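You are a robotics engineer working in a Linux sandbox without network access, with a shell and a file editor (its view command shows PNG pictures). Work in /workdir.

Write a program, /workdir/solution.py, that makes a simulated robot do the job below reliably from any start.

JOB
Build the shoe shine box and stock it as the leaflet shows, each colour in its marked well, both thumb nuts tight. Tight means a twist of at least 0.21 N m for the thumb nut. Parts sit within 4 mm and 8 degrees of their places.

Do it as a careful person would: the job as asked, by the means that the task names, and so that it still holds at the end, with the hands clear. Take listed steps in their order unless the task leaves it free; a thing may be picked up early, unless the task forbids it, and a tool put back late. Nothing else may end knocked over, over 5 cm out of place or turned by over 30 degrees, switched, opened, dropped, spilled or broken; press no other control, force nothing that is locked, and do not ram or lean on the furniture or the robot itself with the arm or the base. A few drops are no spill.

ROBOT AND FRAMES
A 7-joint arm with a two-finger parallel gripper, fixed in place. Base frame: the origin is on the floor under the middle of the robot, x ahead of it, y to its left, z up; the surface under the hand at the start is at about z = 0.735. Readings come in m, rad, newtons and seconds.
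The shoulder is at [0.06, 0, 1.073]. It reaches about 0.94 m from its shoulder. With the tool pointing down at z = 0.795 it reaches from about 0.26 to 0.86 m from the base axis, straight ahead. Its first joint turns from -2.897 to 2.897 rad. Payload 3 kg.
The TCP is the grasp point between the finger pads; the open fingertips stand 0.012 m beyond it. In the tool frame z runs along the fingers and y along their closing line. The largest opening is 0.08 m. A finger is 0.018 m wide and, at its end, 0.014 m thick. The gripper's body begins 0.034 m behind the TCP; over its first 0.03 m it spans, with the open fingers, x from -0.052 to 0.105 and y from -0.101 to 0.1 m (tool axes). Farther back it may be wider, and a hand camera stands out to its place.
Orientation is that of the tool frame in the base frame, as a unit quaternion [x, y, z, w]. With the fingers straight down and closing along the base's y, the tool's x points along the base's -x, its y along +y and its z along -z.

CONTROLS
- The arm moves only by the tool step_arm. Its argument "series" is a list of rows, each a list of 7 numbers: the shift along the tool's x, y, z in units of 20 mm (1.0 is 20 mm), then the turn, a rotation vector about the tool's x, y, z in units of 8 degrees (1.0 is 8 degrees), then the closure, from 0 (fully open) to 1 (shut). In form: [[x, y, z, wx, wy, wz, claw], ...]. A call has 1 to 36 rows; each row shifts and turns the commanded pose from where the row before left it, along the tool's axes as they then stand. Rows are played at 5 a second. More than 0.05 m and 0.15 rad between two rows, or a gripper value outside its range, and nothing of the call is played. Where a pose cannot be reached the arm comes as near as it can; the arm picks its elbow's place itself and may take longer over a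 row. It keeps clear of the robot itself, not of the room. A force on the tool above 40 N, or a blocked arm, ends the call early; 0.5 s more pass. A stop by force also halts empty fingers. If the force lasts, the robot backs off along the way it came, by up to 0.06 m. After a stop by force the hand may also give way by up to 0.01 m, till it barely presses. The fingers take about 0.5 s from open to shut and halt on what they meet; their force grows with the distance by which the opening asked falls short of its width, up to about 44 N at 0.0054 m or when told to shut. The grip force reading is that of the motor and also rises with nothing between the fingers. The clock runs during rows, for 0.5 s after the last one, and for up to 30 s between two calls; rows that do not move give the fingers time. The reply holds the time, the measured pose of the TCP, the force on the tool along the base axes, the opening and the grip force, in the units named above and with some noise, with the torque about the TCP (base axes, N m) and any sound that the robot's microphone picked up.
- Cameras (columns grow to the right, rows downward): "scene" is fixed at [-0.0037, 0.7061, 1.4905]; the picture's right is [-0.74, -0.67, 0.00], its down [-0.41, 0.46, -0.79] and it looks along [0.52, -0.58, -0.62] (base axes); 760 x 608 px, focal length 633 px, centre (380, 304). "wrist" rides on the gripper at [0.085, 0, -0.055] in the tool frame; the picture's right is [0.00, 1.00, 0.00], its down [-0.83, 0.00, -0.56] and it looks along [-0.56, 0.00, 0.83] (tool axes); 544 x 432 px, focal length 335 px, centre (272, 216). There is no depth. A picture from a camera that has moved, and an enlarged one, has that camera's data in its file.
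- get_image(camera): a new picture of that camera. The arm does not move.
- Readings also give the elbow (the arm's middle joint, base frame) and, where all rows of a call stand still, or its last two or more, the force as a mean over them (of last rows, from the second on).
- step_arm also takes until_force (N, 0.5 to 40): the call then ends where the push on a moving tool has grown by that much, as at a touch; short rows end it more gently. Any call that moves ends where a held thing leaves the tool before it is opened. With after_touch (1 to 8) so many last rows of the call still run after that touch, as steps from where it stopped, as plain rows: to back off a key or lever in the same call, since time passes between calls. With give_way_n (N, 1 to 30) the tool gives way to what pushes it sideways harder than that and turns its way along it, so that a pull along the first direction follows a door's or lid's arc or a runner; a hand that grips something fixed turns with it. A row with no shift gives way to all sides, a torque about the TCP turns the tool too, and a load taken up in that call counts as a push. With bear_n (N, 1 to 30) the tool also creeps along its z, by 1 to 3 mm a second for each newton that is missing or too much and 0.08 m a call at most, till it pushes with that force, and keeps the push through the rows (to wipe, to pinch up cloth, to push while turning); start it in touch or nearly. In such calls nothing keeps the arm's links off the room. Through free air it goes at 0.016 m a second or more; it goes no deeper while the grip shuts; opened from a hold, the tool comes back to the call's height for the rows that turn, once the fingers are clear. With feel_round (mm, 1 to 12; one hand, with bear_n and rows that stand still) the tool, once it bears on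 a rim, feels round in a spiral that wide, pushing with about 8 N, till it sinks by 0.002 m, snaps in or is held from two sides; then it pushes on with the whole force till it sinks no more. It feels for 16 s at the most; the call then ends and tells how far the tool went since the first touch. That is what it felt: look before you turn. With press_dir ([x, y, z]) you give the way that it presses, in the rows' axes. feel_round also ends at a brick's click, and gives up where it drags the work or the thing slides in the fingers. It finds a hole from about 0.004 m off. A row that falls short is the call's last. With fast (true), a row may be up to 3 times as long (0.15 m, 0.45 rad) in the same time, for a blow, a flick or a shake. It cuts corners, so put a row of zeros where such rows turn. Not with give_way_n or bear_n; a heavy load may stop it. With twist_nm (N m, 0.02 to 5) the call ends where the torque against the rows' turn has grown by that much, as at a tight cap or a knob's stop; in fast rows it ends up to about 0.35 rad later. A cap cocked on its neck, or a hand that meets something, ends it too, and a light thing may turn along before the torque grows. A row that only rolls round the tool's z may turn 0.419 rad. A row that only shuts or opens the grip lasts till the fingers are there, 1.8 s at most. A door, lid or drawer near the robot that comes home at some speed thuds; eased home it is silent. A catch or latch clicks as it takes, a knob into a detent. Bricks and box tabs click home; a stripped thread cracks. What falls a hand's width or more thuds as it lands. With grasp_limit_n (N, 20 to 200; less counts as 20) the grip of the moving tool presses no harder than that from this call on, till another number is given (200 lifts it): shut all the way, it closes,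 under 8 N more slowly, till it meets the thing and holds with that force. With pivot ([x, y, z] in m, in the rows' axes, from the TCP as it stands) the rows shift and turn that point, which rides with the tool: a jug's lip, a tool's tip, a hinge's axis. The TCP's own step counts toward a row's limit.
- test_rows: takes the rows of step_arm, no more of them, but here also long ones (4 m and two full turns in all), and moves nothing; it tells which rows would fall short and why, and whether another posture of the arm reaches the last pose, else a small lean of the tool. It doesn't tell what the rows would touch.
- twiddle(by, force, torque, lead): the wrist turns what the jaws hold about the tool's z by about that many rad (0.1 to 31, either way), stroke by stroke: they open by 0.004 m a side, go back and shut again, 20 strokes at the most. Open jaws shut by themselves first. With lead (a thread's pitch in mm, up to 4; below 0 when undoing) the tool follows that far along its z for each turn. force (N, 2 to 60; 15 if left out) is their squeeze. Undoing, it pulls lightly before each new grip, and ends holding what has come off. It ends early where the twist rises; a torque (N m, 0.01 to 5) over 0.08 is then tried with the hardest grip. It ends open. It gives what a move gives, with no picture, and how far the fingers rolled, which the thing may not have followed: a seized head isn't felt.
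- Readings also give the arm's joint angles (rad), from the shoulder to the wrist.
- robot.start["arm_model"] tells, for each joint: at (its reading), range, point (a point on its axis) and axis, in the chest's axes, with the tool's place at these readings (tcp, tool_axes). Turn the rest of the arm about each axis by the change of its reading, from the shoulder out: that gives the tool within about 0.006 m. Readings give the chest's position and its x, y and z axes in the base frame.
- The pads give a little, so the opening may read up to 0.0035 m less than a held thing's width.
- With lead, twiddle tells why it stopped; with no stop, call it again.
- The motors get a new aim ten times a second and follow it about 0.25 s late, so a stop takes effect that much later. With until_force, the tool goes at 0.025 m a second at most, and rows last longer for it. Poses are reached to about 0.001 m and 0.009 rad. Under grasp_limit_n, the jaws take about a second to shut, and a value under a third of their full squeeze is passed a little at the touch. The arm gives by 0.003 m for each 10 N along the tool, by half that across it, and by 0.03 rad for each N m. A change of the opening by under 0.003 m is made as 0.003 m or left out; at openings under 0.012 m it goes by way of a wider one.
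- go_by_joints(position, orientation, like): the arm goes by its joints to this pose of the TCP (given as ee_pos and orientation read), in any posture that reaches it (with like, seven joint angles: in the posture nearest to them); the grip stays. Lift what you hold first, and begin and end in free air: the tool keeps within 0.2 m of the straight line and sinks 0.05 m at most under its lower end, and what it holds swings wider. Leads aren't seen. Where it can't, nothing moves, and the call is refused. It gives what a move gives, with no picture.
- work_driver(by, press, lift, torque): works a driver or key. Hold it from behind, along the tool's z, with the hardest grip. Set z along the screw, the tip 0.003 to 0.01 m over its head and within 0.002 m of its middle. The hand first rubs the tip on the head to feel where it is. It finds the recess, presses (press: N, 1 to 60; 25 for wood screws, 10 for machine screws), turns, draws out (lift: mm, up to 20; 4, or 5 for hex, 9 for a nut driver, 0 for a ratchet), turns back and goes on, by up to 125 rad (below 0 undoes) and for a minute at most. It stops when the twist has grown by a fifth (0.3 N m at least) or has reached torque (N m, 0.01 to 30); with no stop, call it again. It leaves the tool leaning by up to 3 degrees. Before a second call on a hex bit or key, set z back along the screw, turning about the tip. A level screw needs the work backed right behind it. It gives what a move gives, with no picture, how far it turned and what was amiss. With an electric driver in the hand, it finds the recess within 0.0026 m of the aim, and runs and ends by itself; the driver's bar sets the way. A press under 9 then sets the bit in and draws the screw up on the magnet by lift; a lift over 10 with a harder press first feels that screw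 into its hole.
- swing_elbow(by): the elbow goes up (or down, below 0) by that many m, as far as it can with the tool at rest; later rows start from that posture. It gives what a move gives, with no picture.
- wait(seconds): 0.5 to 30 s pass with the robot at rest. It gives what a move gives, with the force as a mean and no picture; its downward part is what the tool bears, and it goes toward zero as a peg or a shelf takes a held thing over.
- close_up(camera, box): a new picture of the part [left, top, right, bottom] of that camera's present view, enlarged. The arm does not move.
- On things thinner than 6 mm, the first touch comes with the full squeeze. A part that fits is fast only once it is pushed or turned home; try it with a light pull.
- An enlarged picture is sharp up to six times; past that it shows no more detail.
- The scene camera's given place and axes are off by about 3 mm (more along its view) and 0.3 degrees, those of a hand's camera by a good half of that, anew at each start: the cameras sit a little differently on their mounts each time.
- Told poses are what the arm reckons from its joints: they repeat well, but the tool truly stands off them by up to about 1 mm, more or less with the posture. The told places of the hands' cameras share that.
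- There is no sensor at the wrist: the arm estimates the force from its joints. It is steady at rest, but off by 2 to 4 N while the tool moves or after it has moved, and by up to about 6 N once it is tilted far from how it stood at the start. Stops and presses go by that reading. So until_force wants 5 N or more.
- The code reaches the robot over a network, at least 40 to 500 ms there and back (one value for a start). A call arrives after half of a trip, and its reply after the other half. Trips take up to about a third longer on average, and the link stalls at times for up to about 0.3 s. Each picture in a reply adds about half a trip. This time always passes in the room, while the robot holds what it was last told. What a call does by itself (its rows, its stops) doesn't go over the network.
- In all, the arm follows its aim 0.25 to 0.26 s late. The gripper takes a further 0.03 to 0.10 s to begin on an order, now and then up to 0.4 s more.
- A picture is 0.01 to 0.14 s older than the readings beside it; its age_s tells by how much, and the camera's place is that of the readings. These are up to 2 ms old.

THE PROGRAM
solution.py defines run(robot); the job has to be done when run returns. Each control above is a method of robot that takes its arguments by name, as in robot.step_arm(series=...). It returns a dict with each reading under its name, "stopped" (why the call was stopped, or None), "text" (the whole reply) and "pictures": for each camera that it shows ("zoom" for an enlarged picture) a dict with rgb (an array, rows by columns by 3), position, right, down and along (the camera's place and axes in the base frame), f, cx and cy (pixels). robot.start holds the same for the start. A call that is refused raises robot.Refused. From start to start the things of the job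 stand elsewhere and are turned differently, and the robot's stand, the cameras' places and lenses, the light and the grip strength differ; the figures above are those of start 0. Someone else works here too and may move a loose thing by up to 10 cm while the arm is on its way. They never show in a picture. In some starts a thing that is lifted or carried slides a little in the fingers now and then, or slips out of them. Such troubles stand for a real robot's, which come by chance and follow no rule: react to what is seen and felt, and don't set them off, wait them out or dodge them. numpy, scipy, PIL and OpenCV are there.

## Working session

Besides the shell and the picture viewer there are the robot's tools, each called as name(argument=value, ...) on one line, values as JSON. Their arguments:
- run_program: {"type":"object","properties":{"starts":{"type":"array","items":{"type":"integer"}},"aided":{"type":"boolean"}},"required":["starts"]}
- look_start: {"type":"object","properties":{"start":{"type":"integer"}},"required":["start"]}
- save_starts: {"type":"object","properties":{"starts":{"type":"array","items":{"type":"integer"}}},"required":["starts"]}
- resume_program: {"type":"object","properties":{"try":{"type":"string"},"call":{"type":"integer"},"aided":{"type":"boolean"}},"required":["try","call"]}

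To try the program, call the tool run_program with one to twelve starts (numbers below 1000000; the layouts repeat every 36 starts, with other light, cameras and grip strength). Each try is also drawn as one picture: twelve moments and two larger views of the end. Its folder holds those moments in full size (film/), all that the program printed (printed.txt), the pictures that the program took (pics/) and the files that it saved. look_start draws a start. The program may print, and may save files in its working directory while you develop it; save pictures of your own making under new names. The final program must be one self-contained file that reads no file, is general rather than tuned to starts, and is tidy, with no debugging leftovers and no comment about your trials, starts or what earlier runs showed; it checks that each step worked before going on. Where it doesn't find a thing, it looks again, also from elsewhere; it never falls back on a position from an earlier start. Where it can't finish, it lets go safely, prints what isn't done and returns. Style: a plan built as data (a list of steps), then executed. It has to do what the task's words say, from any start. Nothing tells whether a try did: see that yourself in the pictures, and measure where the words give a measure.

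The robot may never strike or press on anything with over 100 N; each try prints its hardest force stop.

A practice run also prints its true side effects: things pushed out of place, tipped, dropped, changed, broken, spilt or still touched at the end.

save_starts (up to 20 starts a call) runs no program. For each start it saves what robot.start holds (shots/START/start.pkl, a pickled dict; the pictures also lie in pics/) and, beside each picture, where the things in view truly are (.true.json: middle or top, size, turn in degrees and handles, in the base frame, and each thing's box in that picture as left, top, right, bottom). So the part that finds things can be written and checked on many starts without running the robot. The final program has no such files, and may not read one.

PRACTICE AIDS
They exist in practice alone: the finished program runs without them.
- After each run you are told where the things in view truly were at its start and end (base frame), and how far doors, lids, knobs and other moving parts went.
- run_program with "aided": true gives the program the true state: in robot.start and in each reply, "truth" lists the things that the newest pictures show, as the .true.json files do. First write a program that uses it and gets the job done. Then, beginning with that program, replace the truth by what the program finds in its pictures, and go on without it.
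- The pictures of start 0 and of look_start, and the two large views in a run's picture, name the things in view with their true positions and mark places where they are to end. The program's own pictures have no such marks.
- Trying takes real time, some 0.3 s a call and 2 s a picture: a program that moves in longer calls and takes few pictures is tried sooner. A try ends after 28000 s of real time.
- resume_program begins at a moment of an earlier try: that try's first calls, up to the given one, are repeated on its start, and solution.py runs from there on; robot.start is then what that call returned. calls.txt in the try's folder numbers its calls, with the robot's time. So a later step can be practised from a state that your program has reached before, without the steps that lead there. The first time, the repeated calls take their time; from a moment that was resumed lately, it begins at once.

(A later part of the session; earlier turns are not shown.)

```bash
cd /workdir; cat src/d_sight.py src/e_search.py
```

```text
# ---------------------------------------------------------------------------------------------- seeing

def hand_pieces(tool, gap):
    """The hand as shapes with their poses."""
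    return [(PALM, tool), *[(FINGER, tool @ spin(side) @ pose(gap / 2 * Y)) for side in (0, np.pi)]]


def camera_pose(picture):
    axes = np.transpose([picture[name] for name in ("right", "down", "along")])
    return pose(picture["position"], Rotation.from_matrix(axes).as_matrix())


class View:
    """One picture of the hand camera, which rides on the tool at the pose lens."""

    def __init__(self, picture, tool, gap, lens):
        self.rgb, self.tool, self.gap, self.pose = picture["rgb"], tool, gap, tool @ lens
        self.f, self.centre = picture["f"], np.array([picture["cx"], picture["cy"]]) - 0.5
        self.blurs = {}

    @property
    def eye(self):
        return self.pose[:3, 3]

    def blurred(self, sigma):
        sigma = 0.7 * 1.2 ** np.round(np.log(np.clip(sigma / 0.7, 1, 4)) / np.log(1.2))
        if sigma not in self.blurs:
            self.blurs = {**dict(list(self.blurs.items())[-1:]), sigma: cv2.GaussianBlur(self.rgb.astype(np.float32), (0, 0), sigma)}
        return self.blurs[sigma]

    def project(self, points):
        lens = np.array([[self.f, 0, self.centre[0]], [0, self.f, self.centre[1]], Z]) @ inverse(self.pose)[:3]
        local = lens[:, :3].astype(points.dtype) @ points.reshape(-1, 3).T + lens[:, 3:].astype(points.dtype)
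        return np.stack(local[:2] / np.maximum(local[2], MM), -1).reshape(points.shape[:-1] + (2,))

    def frames(self, pixels, border=2):
        return ((pixels > border) & (pixels < np.array(self.rgb.shape[1::-1]) - 1 - border)).all(-1)

    def shows(self, points, blockers=()):
        """Which points lie in the picture, with neither the hand nor a blocker (shape, pose) in front."""
        seen = self.frames(self.project(points))
        for margin, pieces in ((1.5 * MM, hand_pieces(self.tool, self.gap)), (0.7 * MM, blockers)):
            for shape, T in pieces:
                seen[seen] = ~shape.hides(place(inverse(T), self.eye), carry(inverse(T), points[seen]), margin)
        return seen


def sample(image, pixels):
    """The image's values at pixels (rows, columns, 2)."""
    return cv2.remap(image, pixels.astype(np.float32), None, cv2.INTER_LINEAR, borderMode=cv2.BORDER_REPLICATE)


def sample_many(image, pixels):
    return np.concatenate([sample(image, pixels[first:first + 30000]) for first in range(0, len(pixels), 30000)])


Marks = namedtuple("Marks", "points across pixel offsets strengths")


def edge_marks(view, shape, T, blockers, reach):
    """For each visible edge point of the shape, the colour steps that the picture has within reach across the edge."""
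    points, directions, printed = shape.edges(place(inverse(T), view.eye))
    points, directions = carry(T, points), directions @ T[:3, :3].T
    seen = view.shows(points, blockers) & (np.linalg.norm(np.cross(unit(points - view.eye), directions), axis=1) > 0.25)
    points, directions, printed = points[seen], directions[seen], printed[seen]
    if len(points) == 0:
        return Marks(points, points, np.zeros(0), np.zeros((0, 31)), np.zeros((0, 31)))
    across = unit(np.cross(points - view.eye, directions))
    pixels = view.project(points)
    sideways, along = [(view.project(points + 0.1 * MM * way) - pixels) / (0.1 * MM) for way in (across, directions)]
    pixel = 1 / np.linalg.norm(sideways, axis=1)
    stride = np.maximum(reach / 16, 0.6 * pixel)[:, None]
    steps = np.arange(-18, 19)
    track = pixels[:, None] + (steps * stride)[..., None] * sideways[:, None]
    image = view.blurred(np.median(stride[:, 0] / pixel))
    colours = np.mean([sample(image, track + k * unit(along)[:, None]) for k in (-2.4, -1.2, 0, 1.2, 2.4)], 0)
    slope, ridge = colours[:, 3:-1] - colours[:, 1:-3], colours[:, 2:-2] - (colours[:, 4:] + colours[:, :-4]) / 2
    change = np.linalg.norm(np.where(printed[:, None, None], ridge, slope), axis=2)
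    before, here, after = change[:, :-2], change[:, 1:-1], change[:, 2:]
    peak = (here > before) & (here >= after) & view.frames(track[:, 3:-3], 0)
    offsets = (steps[3:-3] + peak * 0.5 * (before - after) / np.minimum(before - 2 * here + after, -1e-6)) * stride
    contrast = (here / (4 + 0.06 * colours[:, 3:-3].mean(2))) ** 2
    return Marks(points, across, pixel, offsets, peak * contrast / (1 + contrast))


def agree(marks, slopes, leeway, start, reach):
    """The step that lays the edges on their marks, held towards start by the leeway of each of its values."""
    step = np.zeros(len(leeway))
    noise = np.hypot(0.6 * marks.pixel, 0.2 * MM)
    for share in (0.5, 0.35, 0.25, 0.18, 0.12, 0.12):
        spread = np.maximum(share * reach, 1.3 * noise)
        miss = marks.offsets - (slopes @ step)[:, None]
        belief = marks.strengths * np.exp(-0.5 * (miss / spread[:, None]) ** 2)
        belief = belief ** 2 / ((belief ** 2).sum(1, keepdims=True) + 0.05)
        weighted = slopes / (spread ** 2)[:, None]
        step = np.linalg.solve(weighted.T @ (slopes * belief.sum(1)[:, None]) + np.diag(leeway ** -2.0),
                               weighted.T @ (belief * marks.offsets).sum(1) + start / leeway ** 2)
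    miss = (marks.offsets - (slopes @ step)[:, None]) / (1.6 * noise[:, None])
    return step, (marks.strengths * np.exp(-0.5 * miss ** 2)).max(1)


def slopes_of(marks, T):
    """How far each edge point moves across its edge as the frame T is nudged."""
    return np.hstack([marks.across @ T[:3, :3], np.cross(marks.points - T[:3, 3], marks.across) @ T[:3, :3]])


def step_between(A, B):
    D = inverse(A) @ B
    return np.concatenate([D[:3, 3], turn_vector(D[:3, :3])])


def joined(marks):
    return Marks(*(np.concatenate(part) for part in zip(*marks)))


class Fit(namedtuple("Fit", "pose quality count")):
    """A pose, the share of its edge points that the pictures show, and their number."""

    @property
    def weight(self):
        return self.quality * self.count / (self.count + 60)


def fit(shape, T, views, leeway, blockers=(), reaches=(5, 3, 1.5, 1.5), centre=None):
    """The pose near T at which the shape's edges lie on those in the views, and the share of them that do.

    The leeway is in millimetres and degrees, along and about the axes of the centre, a frame that is fixed to the shape.
    """
    leeway, centre = np.array(leeway) * np.repeat([MM, DEG], 3) + 1e-7, pose(shape.middle) if centre is None else centre
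    first = T = T @ centre
    for reach in reaches:
        marks = joined(edge_marks(view, shape, T @ inverse(centre), blockers, reach * MM) for view in views)
        step, matches = agree(marks, slopes_of(marks, T), leeway, step_between(T, first), reach * MM)
        T = nudged(T, step)
    return Fit(T @ inverse(centre), matches.sum() / (len(matches) + 3), len(matches))


def best_fit(shape, starts, views, leeway, blockers=(), centre=None):
    """The best of the fits from many starting poses."""
    rough = sorted((fit(shape, T, views, leeway, (), (5, 3), centre) for T in starts), key=lambda f: -f.weight)
    kept = leaders(carry(np.array([f.pose for f in rough]), shape.corners), -np.arange(len(rough), dtype=float), MM, 5)
    return max((fit(shape, rough[i].pose, views, leeway, blockers, (3, 2, 1.5, 1), centre) for i in kept), key=lambda f: f.weight)


def calibrate(T, views, blockers):
    """Fits the base together with the camera's place on its mount; corrects the views and returns both."""
    leeway = np.array([20, 20, 0.5, 0.02, 0.02, 10, 3, 3, 3, 0.3, 0.3, 0.3]) * np.tile(np.repeat([MM, DEG], 3), 2)
    first, mount = T, pose()
    for reach in np.array([8, 5, 3, 2, 1.5, 1.5]) * MM:
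        marks = [edge_marks(view, BASE, T, blockers, reach) for view in views]
        slopes = np.concatenate([np.hstack([slopes_of(m, T), -slopes_of(m, view.pose)]) for m, view in zip(marks, views)])
        start = np.concatenate([step_between(T, first), step_between(mount, pose())])
        step, matches = agree(joined(marks), slopes, leeway, start, reach)
        T, mount = nudged(T, step[:6]), nudged(mount, step[6:])
        for view in views:
            view.pose = nudged(view.pose, step[6:])
    return Fit(T, matches.mean(), len(matches)), mount


# ---------------------------------------------------------------------------------------------- searching

# Each paint is a few tones, as mean and spread of (brightness, warmth, redness) against the bare table's.
PAINTS = {
    "wood": [((-0.03, -0.03, 0), (0.13, 0.035, 0.012)), ((-0.15, 0.03, 0), (0.16, 0.04, 0.014)),
             ((-0.35, 0.1, 0.05), (0.14, 0.04, 0.015)), ((-0.65, 0.11, 0.05), (0.17, 0.05, 0.02)),
             ((-0.5, 0.22, 0.11), (0.2, 0.07, 0.022)), ((-0.7, 0.1, 0.12), (0.2, 0.08, 0.022))],
    "black": [((-1.6, -0.25, 0.05), (0.45, 0.13, 0.035)), ((-0.8, -0.17, 0.02), (0.3, 0.09, 0.03))],
    "brown": [((-1.2, 0.25, 0.2), (0.4, 0.19, 0.047)), ((-0.4, 0, 0.13), (0.25, 0.11, 0.035))],
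    "cream": [((0.1, -0.15, 0), (0.13, 0.04, 0.013)), ((-0.3, -0.08, 0), (0.22, 0.04, 0.016))],
    "white": [((0.22, -0.34, 0.03), (0.13, 0.04, 0.013)), ((-0.1, -0.29, 0.04), (0.2, 0.06, 0.015))],
    "blue": [((-0.7, -1.1, -0.03), (0.3, 0.28, 0.06))],
    "yellow": [((-0.4, 0.7, -0.22), (0.3, 0.2, 0.08))],
    "red": [((-0.8, 0.43, 0.66), (0.25, 0.13, 0.16))],
    "green": [((-0.65, -0.43, -0.57), (0.25, 0.15, 0.17))],
}


def paint_maps(view):
    """The picture's tones, and for each paint how likely (0 to 255) each pixel is to show it."""
    red, green, blue = np.moveaxis(np.log(cv2.GaussianBlur(view.rgb.astype(np.float32), (0, 0), 0.8) + 8), 2, 0)
    tones = np.stack([green, red - blue, red - 1.6 * green + 0.6 * blue], -1)
    some = tones[::3, ::3].reshape(-1, 3)
    wood = some[(np.abs(some[:, 1] - 0.45) < 0.25) & (np.abs(some[:, 2] + 0.05) < 0.08)]
    wood = wood if len(wood) > 100 else some
    tones -= np.median(wood[wood[:, 0] >= np.percentile(wood[:, 0], 60)], 0)
    odds = {paint: sum((1 + (((tones - np.float32(mean)) / np.float32(spread)) ** 2).sum(-1) / 8) ** -5 / np.float32(np.prod(spread))
                       for mean, spread in known) for paint, known in PAINTS.items()}
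    odds["wood"] *= 2
    total = sum(odds.values()) + 0.3
    odds["steel"] = odds["white"] + odds["black"]
    return (tones / (0.25, 0.12, 0.08)).astype(np.float16), {paint: (255 * value / total).astype(np.uint8) for paint, value in odds.items()}


class Survey:
    """Several views of one stretch of table, searched for things that rest no higher than the top."""

    def __init__(self, views, top=0.037):
        self.views, self.top = views, top
        self.tones, self.paints = zip(*map(paint_maps, views))
        self.clear = [self._clear(view) for view in views]
        self.random = np.random.default_rng(0)
        spots = np.array([view.eye + view.pose[:3, 2] * (TABLE - view.eye[2]) / view.pose[2, 2] for view in views])
        self.xs, self.ys = (np.arange(low - 0.35, high + 0.35, 4 * MM) for low, high in zip(spots.min(0), spots.max(0)[:2]))

    @staticmethod
    def _clear(view):
        """1 for the pixels that no finger hides."""
        clear = np.ones(view.rgb.shape[:2], np.float32)
        for finger, T in hand_pieces(view.tool, view.gap)[1:]:
            pixels = view.project(carry(T, finger.skin + 2 * MM * finger.normals))
            cv2.fillConvexPoly(clear, cv2.convexHull(pixels.astype(np.int32)), 0)
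        return cv2.copyMakeBorder(clear[1:-1, 1:-1], 1, 1, 1, 1, cv2.BORDER_CONSTANT, value=0)

    def _plane(self, height):
        return np.stack(np.broadcast_arrays(self.xs, self.ys[:, None], TABLE + height), -1).astype(np.float32)

    def _slants(self, height):
        """The edges that the views show on a level plane, as strength times (cos, sin) of twice their angle."""
        total, count = 0, 1.0
        for view, clear in zip(self.views, self.clear):
            pixels = view.project(self._plane(height))
            image = np.log(sample(cv2.GaussianBlur(view.rgb, (0, 0), 1.2), pixels).astype(np.float32) + 30)
            dx, dy = (cv2.Sobel(image, cv2.CV_32F, *way) for way in ((1, 0), (0, 1)))
            slant = np.stack([(dy * dy - dx * dx).sum(2), -2 * (dx * dy).sum(2)], -1)
            seen = cv2.erode(sample(clear, pixels), np.ones((3, 3)))[..., None]
            total, count = total + seen * slant / (np.linalg.norm(slant, axis=2, keepdims=True) + 0.5), count + seen
        return cv2.GaussianBlur(total / count, (0, 0), 0.6)

    def by_outline(self, shape, heights=(0,), avoid=(), count=5):
        """The level poses, at one of the heights and clear of the poses to avoid, at which the level edges match best."""
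        points, directions, _ = shape.edges(Z)
        lying = np.abs(directions[:, 2]) < 0.01
        points, directions, half = points[lying], directions[lying], int(np.linalg.norm(shape.high[:2]) / (4 * MM)) + 2
        tiers = np.round(points[:, 2] / (4 * MM)) * 4 * MM
        found, taken = [], sum(np.linalg.norm(self._plane(0) - T[:3, 3], axis=2) < 0.22 for T in avoid)
        for height in heights:
            fields = {tier: cv2.split(self._slants(height + tier)) for tier in np.unique(tiers) if (tiers == tier).sum() > 40}
            for yaw in around(120):
                cells = np.round(carry(spin(yaw), points)[:, :2] / (4 * MM)).astype(int) + half
                angles, score = 2 * (heading(directions) + yaw), np.float32(-1e3 * taken)
                for tier, field_pair in fields.items():
                    for slants, wanted in zip(field_pair, (np.cos(angles), np.sin(angles))):
                        kernel = np.zeros((2 * half + 1,) * 2, np.float32)
                        kernel[cells[tiers == tier, 1], cells[tiers == tier, 0]] = wanted[tiers == tier]
                        score = score + cv2.filter2D(slants, -1, kernel, borderType=cv2.BORDER_CONSTANT)
                for _ in range(2):
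                    _, best, _, (column, row) = cv2.minMaxLoc(score)
                    found.append((best, flat(self.xs[column], self.ys[row], yaw, TABLE + height)))
                    cv2.circle(score, (column, row), 15, -1e3, -1)
        scores, poses = (np.array(part) for part in zip(*found))
        return poses[leaders(carry(poses, np.array([shape.low, shape.high])), scores, 0.03, count)]

    def _likeness(self, shape, poses, images, width):
        """How clearly the paint ends at the shape's outline, looking this far to either side, for each pose."""
        scores, count = 0, 0.7
        points, first, second = np.moveaxis(self.random.permutation(shape.rims)[:250 if width > 3 * MM else None], 1, 0).astype(np.float32)
        inward, poses = min(width, 0.15 * np.median(shape.high - shape.low)), poses.astype(np.float32)
        for view, image, clear in zip(self.views, images, self.clear):
            eyes = place(inverse(poses), view.eye).astype(np.float32)
            a, b = (eyes @ normals.T - (normals * points).sum(1) for normals in (first, second))
            which, rim = np.nonzero((a * b < 0) | (np.arange(len(points)) == 0))
            outward = unit(first[rim] * np.abs(b[which, rim, None]) + second[rim] * np.abs(a[which, rim, None]))
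            at, outward = (np.einsum("nij,nj->ni", poses[which, :3, :3], v) for v in (points[rim], outward))
            pixels = view.project((at + poses[which, :3, 3])[:, None] + np.float32([[-inward], [width]]) * outward[:, None])
            values = sample_many(image, pixels)
            step, seen = values[:, 0] - values[:, 1], sample_many(clear, pixels[:, :1])[:, 0]
            contrast = np.einsum("ni,ni->n", step[:, :3], step[:, :3])
            merit = 0.45 * step[:, 3] + 0.15 * values[:, 0, 3] + 0.4 * contrast / (1 + contrast)
            total, shown, merit = (np.bincount(which, v, len(poses)) for v in (None, seen, seen * merit))
            weight = np.clip(2 * shown / total - 0.5, 0, 1)
            scores, count = scores + weight * merit / (shown + 1e-9), count + weight
        return scores / count

    def spots(self, shape, paint, count):
        """The points in space at which the views agree on a patch of the paint."""
        width = np.median(shape.high - shape.low) / (4 * MM)
        heights = np.arange(0.012, max(shape.high[2], self.top) + 0.008, 0.009)
        layers = []
        for height in heights:
            total, seen = 0, 1.0
            for view, paints, clear in zip(self.views, self.paints, self.clear):
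                pixels = view.project(self._plane(height))
                image, shown = sample(paints[paint], pixels).astype(np.float32), sample(clear, pixels)
                patch = cv2.blur(image, (3, 3)) - cv2.blur(image, (int(1.5 * width) * 2 + 1,) * 2)
                total, seen = total + shown * np.sqrt(np.maximum(patch, 0)), seen + shown
            layers.append(total / seen * (1 - height))
        best, layer = np.max(layers, 0), np.argmax(layers, 0)
        spots = []
        for _ in range(count):
            column, row = cv2.minMaxLoc(best)[3]
            spots.append((self.xs[column], self.ys[row], TABLE + heights[layer[row, column]]))
            cv2.circle(best, (column, row), int(max(width, 7)), 0, -1)
        return np.array(spots)

    def _scatter(self, shape, spots, attitudes, tries):
        """Poses in these attitudes at which the shape takes in one of the spots."""
        poses = pose(np.repeat(spots, tries, 0), np.resize(attitudes, (tries * len(spots), 3, 3)))
        return poses @ pose(-shape.middle + self.random.uniform(-0.35, 0.35, (len(poses), 3)) * (shape.high - shape.low))

    def _ground(self, shape, poses):
        """Brings the poses between the table and the top, and returns how high they were."""
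        lowest = (poses[:, 2, :3] @ shape.corners.T).min(1) + poses[:, 2, 3] - TABLE - shape.low[2]
        poses[:, 2, 3] += np.clip(lowest, -MM, self.top) - lowest
        return lowest

    def _vary(self, shape, poses, spread, count):
        """For each pose, itself and some random ones near it."""
        steps = self.random.normal(size=(len(poses), count, 6)) * spread
        steps[:, 0] = 0
        return (nudged((poses @ pose(shape.middle))[:, None], steps) @ pose(-shape.middle)).reshape(-1, 4, 4)

    def _images(self, paint):
        return [np.dstack([tones, (0.65 * paints[paint] + 0.35 * (255 - paints["wood"])) / 255]).astype(np.float32)
                for tones, paints in zip(self.tones, self.paints)]

    def by_paint(self, look, paint, spots, count, hints=()):
        """The poses near the spots or the hints (poses) at which the look's outline suits the paint best, and how well."""
        shape, size, images = look.shape, look.shape.high - look.shape.low, self._images(paint)
        poses = np.array([*self._scatter(shape, spots, look.attitudes, 40 + 4 * len(look.attitudes)), *hints])
        ends = shape.middle + np.outer((-0.5, 0.5), size[2] * Z if len(shape.profile) else size * X)
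        spread = np.concatenate([0.35 + np.minimum(size, 0.2) / 0.1, 1.4 * np.array(look.sway) / size.max()])
        for stride in np.geomspace(max(0.01, 0.13 * np.median(size)), MM, 8 + int(size.max() / 0.05)):
            scores = -2 * np.clip(self._ground(shape, poses) - 0.01, 0, 0.02)
            scores += self._likeness(shape, poses, images, MM + 0.45 * stride)
            kept = leaders(carry(poses, ends), scores, 0.015 + 0.03 * (stride < 2 * MM), count + int(min(stride, 0.01) / MM))
            best = poses[kept], scores[kept]
            poses = self._vary(shape, poses[kept], stride * spread, 24)
        return best

    def _cover(self, shape, poses, images, count):
        """The sum of the images over the shape's silhouette, in units of its largest face as seen from 0.4 m."""
        points, poses, total = self.random.permutation(shape.skin)[:count].astype(np.float32), poses.astype(np.float32), 0
        for view, image in zip(self.views, images):
            rays, faces = place(inverse(poses), view.eye) - shape.middle, 1 / (shape.high - shape.low)
            area = np.abs(unit(rays)) @ faces / faces.max() * 0.4 ** 2 / (rays ** 2).sum(1)
            total = total + area * sample_many(image, view.project(carry(poses, points))).mean(1)
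        return total / len(self.views)

    def by_cover(self, shape, paint, spots, count, known):
        """The poses, in any attitude, at which a panel covers most of the paint that the known things (shape, pose) leave."""
        images = [(paints[paint] / np.float32(255) - 0.45) * clear for paints, clear in zip(self.paints, self.clear)]
        for view, image in zip(self.views, images):
            for other, T in [(other, T) for other, T in known if other.high[0] == shape.high[0]]:
                outline = cv2.convexHull(view.project(carry(T, other.skin + MM * other.normals)).astype(np.int32))
                np.minimum(image, cv2.fillConvexPoly(np.ones_like(image), outline, 0), out=image)
        size = shape.high - shape.low
        spread = np.concatenate([np.ones(3), 1.4 / np.sqrt((size ** 2).sum() - size ** 2)])
        poses, brood = self._scatter(shape, spots, Rotation.random(2400, self.random).as_matrix(), 2400 // len(spots)), 1
        for stride, survivors in zip(np.geomspace(0.016, 0.8 * MM, 24), np.geomspace(200, count, 24).round().astype(int)):
            blurred = [cv2.GaussianBlur(image, (0, 0), min(stride * view.f / 0.8, 8)) for view, image in zip(self.views, images)]
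            self._ground(shape, poses)
            scores = self._cover(shape, poses, blurred, 120 if stride > 3 * MM else 400)
            kept = scores.reshape(-1, brood).argmax(1) + np.arange(0, len(scores), brood)
            best, brood = poses[kept[np.argsort(-scores[kept])[:survivors]]], 16
            poses = self._vary(shape, best, stride * spread, brood)
        return best, self._likeness(shape, best, self._images(paint), 1.5 * MM)

    def share(self, shape, T, paint):
        """How much of what the views show of the shape has the paint."""
        total, count = 0, 1e-6
        points, normals = carry(T, shape.skin), shape.normals @ T[:3, :3].T
        for view, paints, clear in zip(self.views, self.paints, self.clear):
            pixels = view.project(points)[None]
            weight = np.maximum((normals * unit(view.eye - points)).sum(1) - 0.3, 0) * sample(clear, pixels)[0]
            total, count = total + weight @ sample(paints[paint], pixels)[0] / 255, count + weight.sum()
        return total / count


def leaders(marks, scores, apart, count):
    """The indices of the best scores whose marks (points) lie apart."""
    scores, kept = scores.copy(), []
    while len(kept) < count and scores.max() > -np.inf:
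        kept.append(scores.argmax())
        scores[np.linalg.norm(marks - marks[kept[-1]], axis=2).max(1) < apart] = -np.inf
    return kept
```

```bash
cd /workdir; cat src/f_things.py
```

```text
# ---------------------------------------------------------------------------------------------- the things

# A look is one way in which a thing may stand or lie: the piece of it that shows, the attitudes to start from,
# how freely these vary about its three axes, and the paint that shows if it isn't the thing's own.
Look = namedtuple("Look", "shape attitudes sway paint", defaults=[None])


def tipped(degrees, count):
    return np.concatenate([turn(np.outer(around(count), Z)) @ turn(angle * DEG * X) for angle in degrees])


def disc_looks(top, shape, underside):
    return [Look(top, tipped([0], 1), (0, 0, 0)), Look(top, tipped([18], 8), (0.5, 0.5, 0)), Look(top, tipped([50, 90], 12), (1, 1, 0)),
            Look(shape, tipped([180], 1), (0, 0, 0), underside), Look(shape, tipped([95, 130, 160], 12), (1, 1, 0), underside)]


def stick_looks(top, shape):
    return [Look(top, tipped([0], 1), (0, 0, 0)), Look(shape, tipped([65, 80, 90], 24), (1, 1, 0)),
            Look(shape, tipped([20, 45, 115, 145, 180], 12), (1, 1, 0))]


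def panel_looks(shape):
    return [Look(shape, tipped([0], 48), (0, 0, 1))]


Grips = namedtuple("Grips", "width span holds costs")


def grips(width, spots, tilts, depths, flips=(0,), cost=0, span=None):
    """Tool poses in a part's frame, and their costs, from spots (x, z) of one width and the depths of these in the fingers.

    The span is the widest place that the fingers pass on their way there.
    """
    spot, tilt, depth, flip = grid(range(len(spots)), tilts, depths, flips)
    x, z = np.array(spots)[spot].T
    poses = flat(x * MM, 0, flip * np.pi, z * MM) @ pose(R=tool_axes(0 * tilt, tilt * DEG)) @ pose(np.outer(-depth * MM, Z))
    costs = np.minimum((tilt / 30) ** 2, 1.5 + np.abs(tilt) / 30) + (x / 45) ** 2 + (depth - min(depths)) / 2.5 + spot / 20
    return Grips(width * MM, (span or width) * MM, poses, cost + costs)


def edge_grips(xs):
    """Grips across the width of a long panel that lies on either face; the farther the fingertips sink past its middle, the better."""
    x, tilt, sink, face, flip = grid(xs, np.array([0, 15, -15, 25, -25, 33, -33, 40, -40]) * DEG, (7, 2.6, 0), (1, -1), (0, 1))
    frames = flat(x * MM, 0, 0 * x, 26 * MM) @ spin(face * np.pi / 2, X) @ spin(flip * np.pi)
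    heights = (12 * np.cos(tilt) + 9 * np.abs(np.sin(tilt)) - sink) * MM
    return Grips(52 * MM, 52 * MM, frames @ pose(np.outer(heights, Z), tool_axes(0 * tilt, tilt)), 4.5 - sink / 3.5 + (x / 70) ** 2)


def rim(spots):
    """Frames at spots (x, z, tilt) on a panel's rim and at their mirror images, with x along the rim and z into the panel."""
    x, z, tilt = np.array(spots).T
    frames = flat(x * MM, 0, 0 * x, z * MM) @ pose(R=tool_axes(0 * x, tilt * DEG))
    return np.concatenate([frames, spin(np.pi) @ frames])


END_RIM = rim([(0, 125, 0), (19, 125, 0), (-49, 90.5, 61), (-41, 105, 61), (-57, 76, 61), (-68.5, 45, 90),
               (0, 0, 180), (18, 0, 180), (36, 0, 180)])
ODD_FEET = {SIDE: rim([(-139, 26, 90)]), DIVIDER: rim([(-70, 26, 90)]), END: rim([(0, 125, 0), (-52.5, 84.5, 61)])}


def rim_grips(frames):
    """Grips on a panel's faces from all round its rim."""
    holds = frames[:, None, None] @ pose(8 * MM * Z) @ spin(np.array([0, 15, -15, 30, -30]) * DEG, Y)[:, None] @ spin(around(2))
    return Grips(8 * MM, 8 * MM, holds.reshape(-1, 4, 4), np.full(len(frames) * 10, 4))


@dataclass(eq=False)
class Kind:
    """A kind of part. A fit of it counts from the quality sure on.

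    Its seat takes it from entry above its place on; it may be let go as much as a drop too high.
    The spare grips serve only to lay it better. If it is round, it comes to lie on its side when let go at one of the lying tilts.
    """
    name: str
    shape: Shape
    looks: list
    sure: float
    grips: list
    entry: float
    drops: tuple = (0,)
    spins: int = 1
    spare_grips: tuple = ()
    lying: tuple = (90,)

    @property
    def panel(self):
        return self.shape in (SIDE, DIVIDER, END)

    @property
    def plate(self):
        """The painted part of a panel."""
        return SIDE_PLATE if self.shape is SIDE else self.shape

    @property
    def round(self):
        return len(self.shape.profile) > 0

    @property
    def twins(self):
        """The turns that leave it as it was."""
        spins = spin(around(self.spins))
        return np.concatenate([spins, spins @ pose(self.shape.high * Z) @ spin(np.pi, Y)]) if self.shape in (SIDE, DIVIDER) else spins

    def upright(self, T):
        """Of the poses that are the same as T, one that stands on its foot as far as any does."""
        same = T @ self.twins
        return same[np.round(same[:, 2, 2], 3).argmax()]

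    def lookalikes(self, T):
        """The pose, and the turned one that has nearly the same outline."""
        middle = pose(self.shape.middle)
        turned = {SIDE: spin(np.pi), REST: spin(np.pi), **dict.fromkeys((TIN, NUT), middle @ spin(np.pi, X) @ inverse(middle))}
        return [T, T @ turned[self.shape]] if self.shape in turned else [T]

    def neighbours(self, T):
        """The poses that a fit at T may have been taken for."""
        ways, middle = level(around(6)), pose(self.shape.middle)
        poses = list(shifted(T, np.concatenate([9 * ways, np.outer((-14, -7, 0, 7, 14), Z)]) * MM))
        if self.panel:
            foot = pose(np.append(place(T, self.shape.middle)[:2], carry(T, self.shape.corners)[:, 2].min()))
            poses += list(foot @ spin(np.array([3, -3, 6, -6, 9, -9]) * DEG, unit(np.cross(Z, T[:3, 1]))) @ inverse(foot) @ T)
            shifts = np.concatenate([np.outer(np.arange(-32, 33, 8), X), np.outer((-7, 7), Y)])
        else:
            poses += list(T @ middle @ pose(R=turn(15 * DEG * ways)) @ inverse(middle))
            shifts = np.outer((-5, 0, 5), Z)
        return poses + [V for U in self.lookalikes(T) for V in U @ pose(shifts * MM)]

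    def leeway(self, millimetres, degrees):
        return [millimetres] * 3 + [degrees, degrees, 0 if self.round else degrees]


ALL_TILTS = np.array([0, *np.outer([10, 20, 30, 40, 50, 60, 75, 90, 105, 120, 135, 155, 180], (1, -1)).ravel()])
SOME_TILTS = ALL_TILTS[:7]
OVERTURNING_TILTS = np.array([*np.outer([127, 135, 145, 160], (1, -1)).ravel(), 180])

TINS = Kind("tin", TIN, disc_looks(LID, TIN, "steel"), 0.55, [grips(44, [(0, 14), (0, 10.5)], ALL_TILTS, (5, 8, 10))],
            7.7 * MM, (0, 3 * MM), 24, [grips(44, [(0, 6)], OVERTURNING_TILTS, (6, 9))], (90, 105))
BOTTLES = Kind("bottle", BOTTLE, stick_looks(BOTTLE, BOTTLE), 0.42,
               [grips(21, [(0, 83)], ALL_TILTS, (3, 7)), grips(30, [(0, 50), (0, 35), (0, 18)], ALL_TILTS[7:], (2, 7), cost=0.5)],
               16 * MM, (0,), 24)
DAUBERS = Kind("dauber", DAUBER, stick_looks(BRUSH, DAUBER), 0.36,
               [grips(24, [(0, 65)], ALL_TILTS, (3, 6, 8)), grips(14, [(0, 40), (0, 25), (0, 12)], ALL_TILTS[9:], (3, 7), cost=2, span=24)],
               16 * MM, (0,), 24)
NUTS = Kind("thumb nut", NUT, disc_looks(NUT, NUT, None), 0.52, [grips(29, [(0, 10.5)], ALL_TILTS, (5, 7, 9))],
            8 * MM, (0,), 24, [grips(29, [(0, 7), (0, 5)], OVERTURNING_TILTS, (7, 9))], (90, 105))
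SIDES = Kind("side panel", SIDE, panel_looks(SIDE), 0.5,
             [grips(8, [(x, z) for z in (36, 43) for x in (24, -24, 34, -34, 46, -46)], SOME_TILTS, (3, 6), (0, 1))],
             54 * MM, (0, 4 * MM), 1,
             (edge_grips((0, 35, -35, 70, -70, 100, -100)),
              grips(8, [(x, 36) for x in (75, -75, 118, -118)], ALL_TILTS[:11], (4,), (0, 1), cost=-1)))
DIVIDERS = Kind("divider", DIVIDER, panel_looks(DIVIDER), 0.5,
                [grips(8, [(x, z) for z in (40, 46) for x in (0, 21, -21)], SOME_TILTS, (3, 7))],
                52 * MM, (0, 4 * MM, 8 * MM, 12 * MM), 2,
                (edge_grips((0, 25, -25, 50, -50)), grips(8, [(50, 36), (-50, 36)], ALL_TILTS[:11], (4,), cost=1)))
ENDS = Kind("end panel", END, panel_looks(END), 0.5,
            [grips(8, [(x, z) for z in (110, 117) for x in (0, 18, -18, 24, -24)], SOME_TILTS, (3, 6))],
            54 * MM, (0, 4 * MM), 2, (rim_grips(END_RIM[:len(END_RIM) // 2]),))
RESTS = Kind("foot rest", REST, [Look(SOLE, tipped([0], 72), (0.5, 0.3, 1)), Look(SOLE, tipped([-60, -30, 30, 60], 36), (3, 1, 1))], 0.48,
             [grips(54, [(x, 6) for x in (0, 20, -20, 45, -45)], SOME_TILTS, (6, 8), (0, 1))], 28 * MM)


@dataclass(eq=False)
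class Thing:
    """One part. Once lost it has no pose and is sought near where it was; once in its seat it has the step that put it there."""
    kind: Kind
    paint: str
    pose: np.ndarray = None
    near: np.ndarray = None
    step: object = None
    guesses: list = field(default_factory=list)
    misses: list = field(default_factory=list)
    rests: tuple = ()

    @property
    def solid(self):
        return self.kind.shape, self.pose

    @property
    def centre(self):
        return place(self.pose, self.kind.shape.middle)

    def __str__(self):
        return f"{self.paint} {self.kind.name}"


Find = namedtuple("Find", "merit kind paint pose")


def overlap(shape, T, others):
    """The share of the shape's core that lies inside any of the others (shape, pose)."""
    points = carry(T, shape.skin[::3] - 3.5 * MM * shape.normals[::3])
    return max([np.mean(other.distance(carry(inverse(U), points)) < 0) for other, U in others], default=0)


def in_rack(shape, rack):
    """The poses in which the rack holds a part of this shape."""
    spots = [(x * MM, y * MM, -10 * MM) for panel, x, y, _ in SLOTS if panel is shape] + [(0, 0, 0)] * (shape is REST)
    return (rack @ pose(np.reshape(spots, (-1, 1, 3))) @ spin(around(2))).reshape(-1, 4, 4)


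def on_end_in_rack(shape, rack):
    """The poses in which one pair of the rack's jaws holds a panel on an edge that isn't its foot."""
    spots = np.array([(x + side * out, y, -10) for _, x, y, out in SLOTS for side in (1, -1)]) * MM
    return (rack @ pose(spots[:, None, None]) @ spin(around(2))[:, None] @ inverse(ODD_FEET[shape])).reshape(-1, 4, 4) if shape in ODD_FEET else []


def candidates(survey, thing, known, hints):
    """Rough poses for the thing in the survey, each with its likeness and its look. Till it is lost, two looks will do."""
    kind, spots = thing.kind, {}
    for look in kind.looks[:2 if thing.near is None else None]:
        paint = look.paint or thing.paint
        if paint not in spots:
            spots[paint] = survey.spots(kind.shape, paint, 40)
            for shape, T in known:
                points = carry(inverse(T), spots[paint])
                if shape is LEAFLET:
                    spots[paint] = spots[paint][~np.all([shape.hides(place(inverse(T), v.eye), points, 3 * MM) for v in survey.views], 0)]
                elif shape is not BASE:
                    spots[paint] = spots[paint][shape.distance(points) > MM]
        if len(spots[paint]):
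            yield from zip(*survey.by_paint(look, paint, spots[paint][:14], 3 + (kind is SIDES), hints), itertools.repeat(look))
            if kind.panel:
                yield from zip(*survey.by_cover(kind.plate, paint, spots[paint][:8], 3, known), itertools.repeat(look))


def finds(survey, thing, known, hints):
    """What may be this thing in the survey, apart from the known things (shape, pose).

    Places where it was missed, and those far from where it was lost, count less.
    """
    kind = thing.kind
    for T, likeness, look in candidates(survey, thing, known, hints):
        if likeness > 0.2 and overlap(kind.shape, T, known) < 0.55:
            leeway = kind.leeway(4, 1 if abs(T[2, 2]) > 0.9999 else 6)
            best = max((fit(kind.shape, U, survey.views, leeway, reaches=(4, 3, 2)) for U in kind.lookalikes(T)), key=lambda f: f.quality)
            centre = place(best.pose, kind.shape.middle)
            doubt = 0.2 * min(sum(np.linalg.norm(miss - centre) < 0.03 for miss in thing.misses), 2)
            doubt += 0 if thing.near is None else np.clip(np.linalg.norm((centre - thing.near)[:2]) - 0.15, 0, 0.3)
            share = survey.share(look.shape, best.pose, look.paint or thing.paint)
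            yield Find(likeness + best.quality + 0.5 * share - doubt, kind, thing.paint, best.pose)


def identify(survey, wanted, known, hints):
    """Gives poses to those of the wanted things that the survey shows, the most evident first. Hints gives likely poses for a kind."""
    taken, sorts = [], {(thing.kind, thing.paint): thing for thing in wanted}.values()
    found = [find for thing in sorts for find in finds(survey, thing, known, hints(thing.kind))]
    for merit, kind, paint, T in sorted(found, key=lambda f: -f.merit):
        thing = next((t for t in wanted if t.pose is None and (t.kind, t.paint) == (kind, paint)), None)
        if thing and merit > 0.9 and overlap(kind.shape, T, known) < 0.55 and overlap(kind.shape, T, taken) < 0.05:
            thing.pose = T
            taken.append((kind.shape, T))
```

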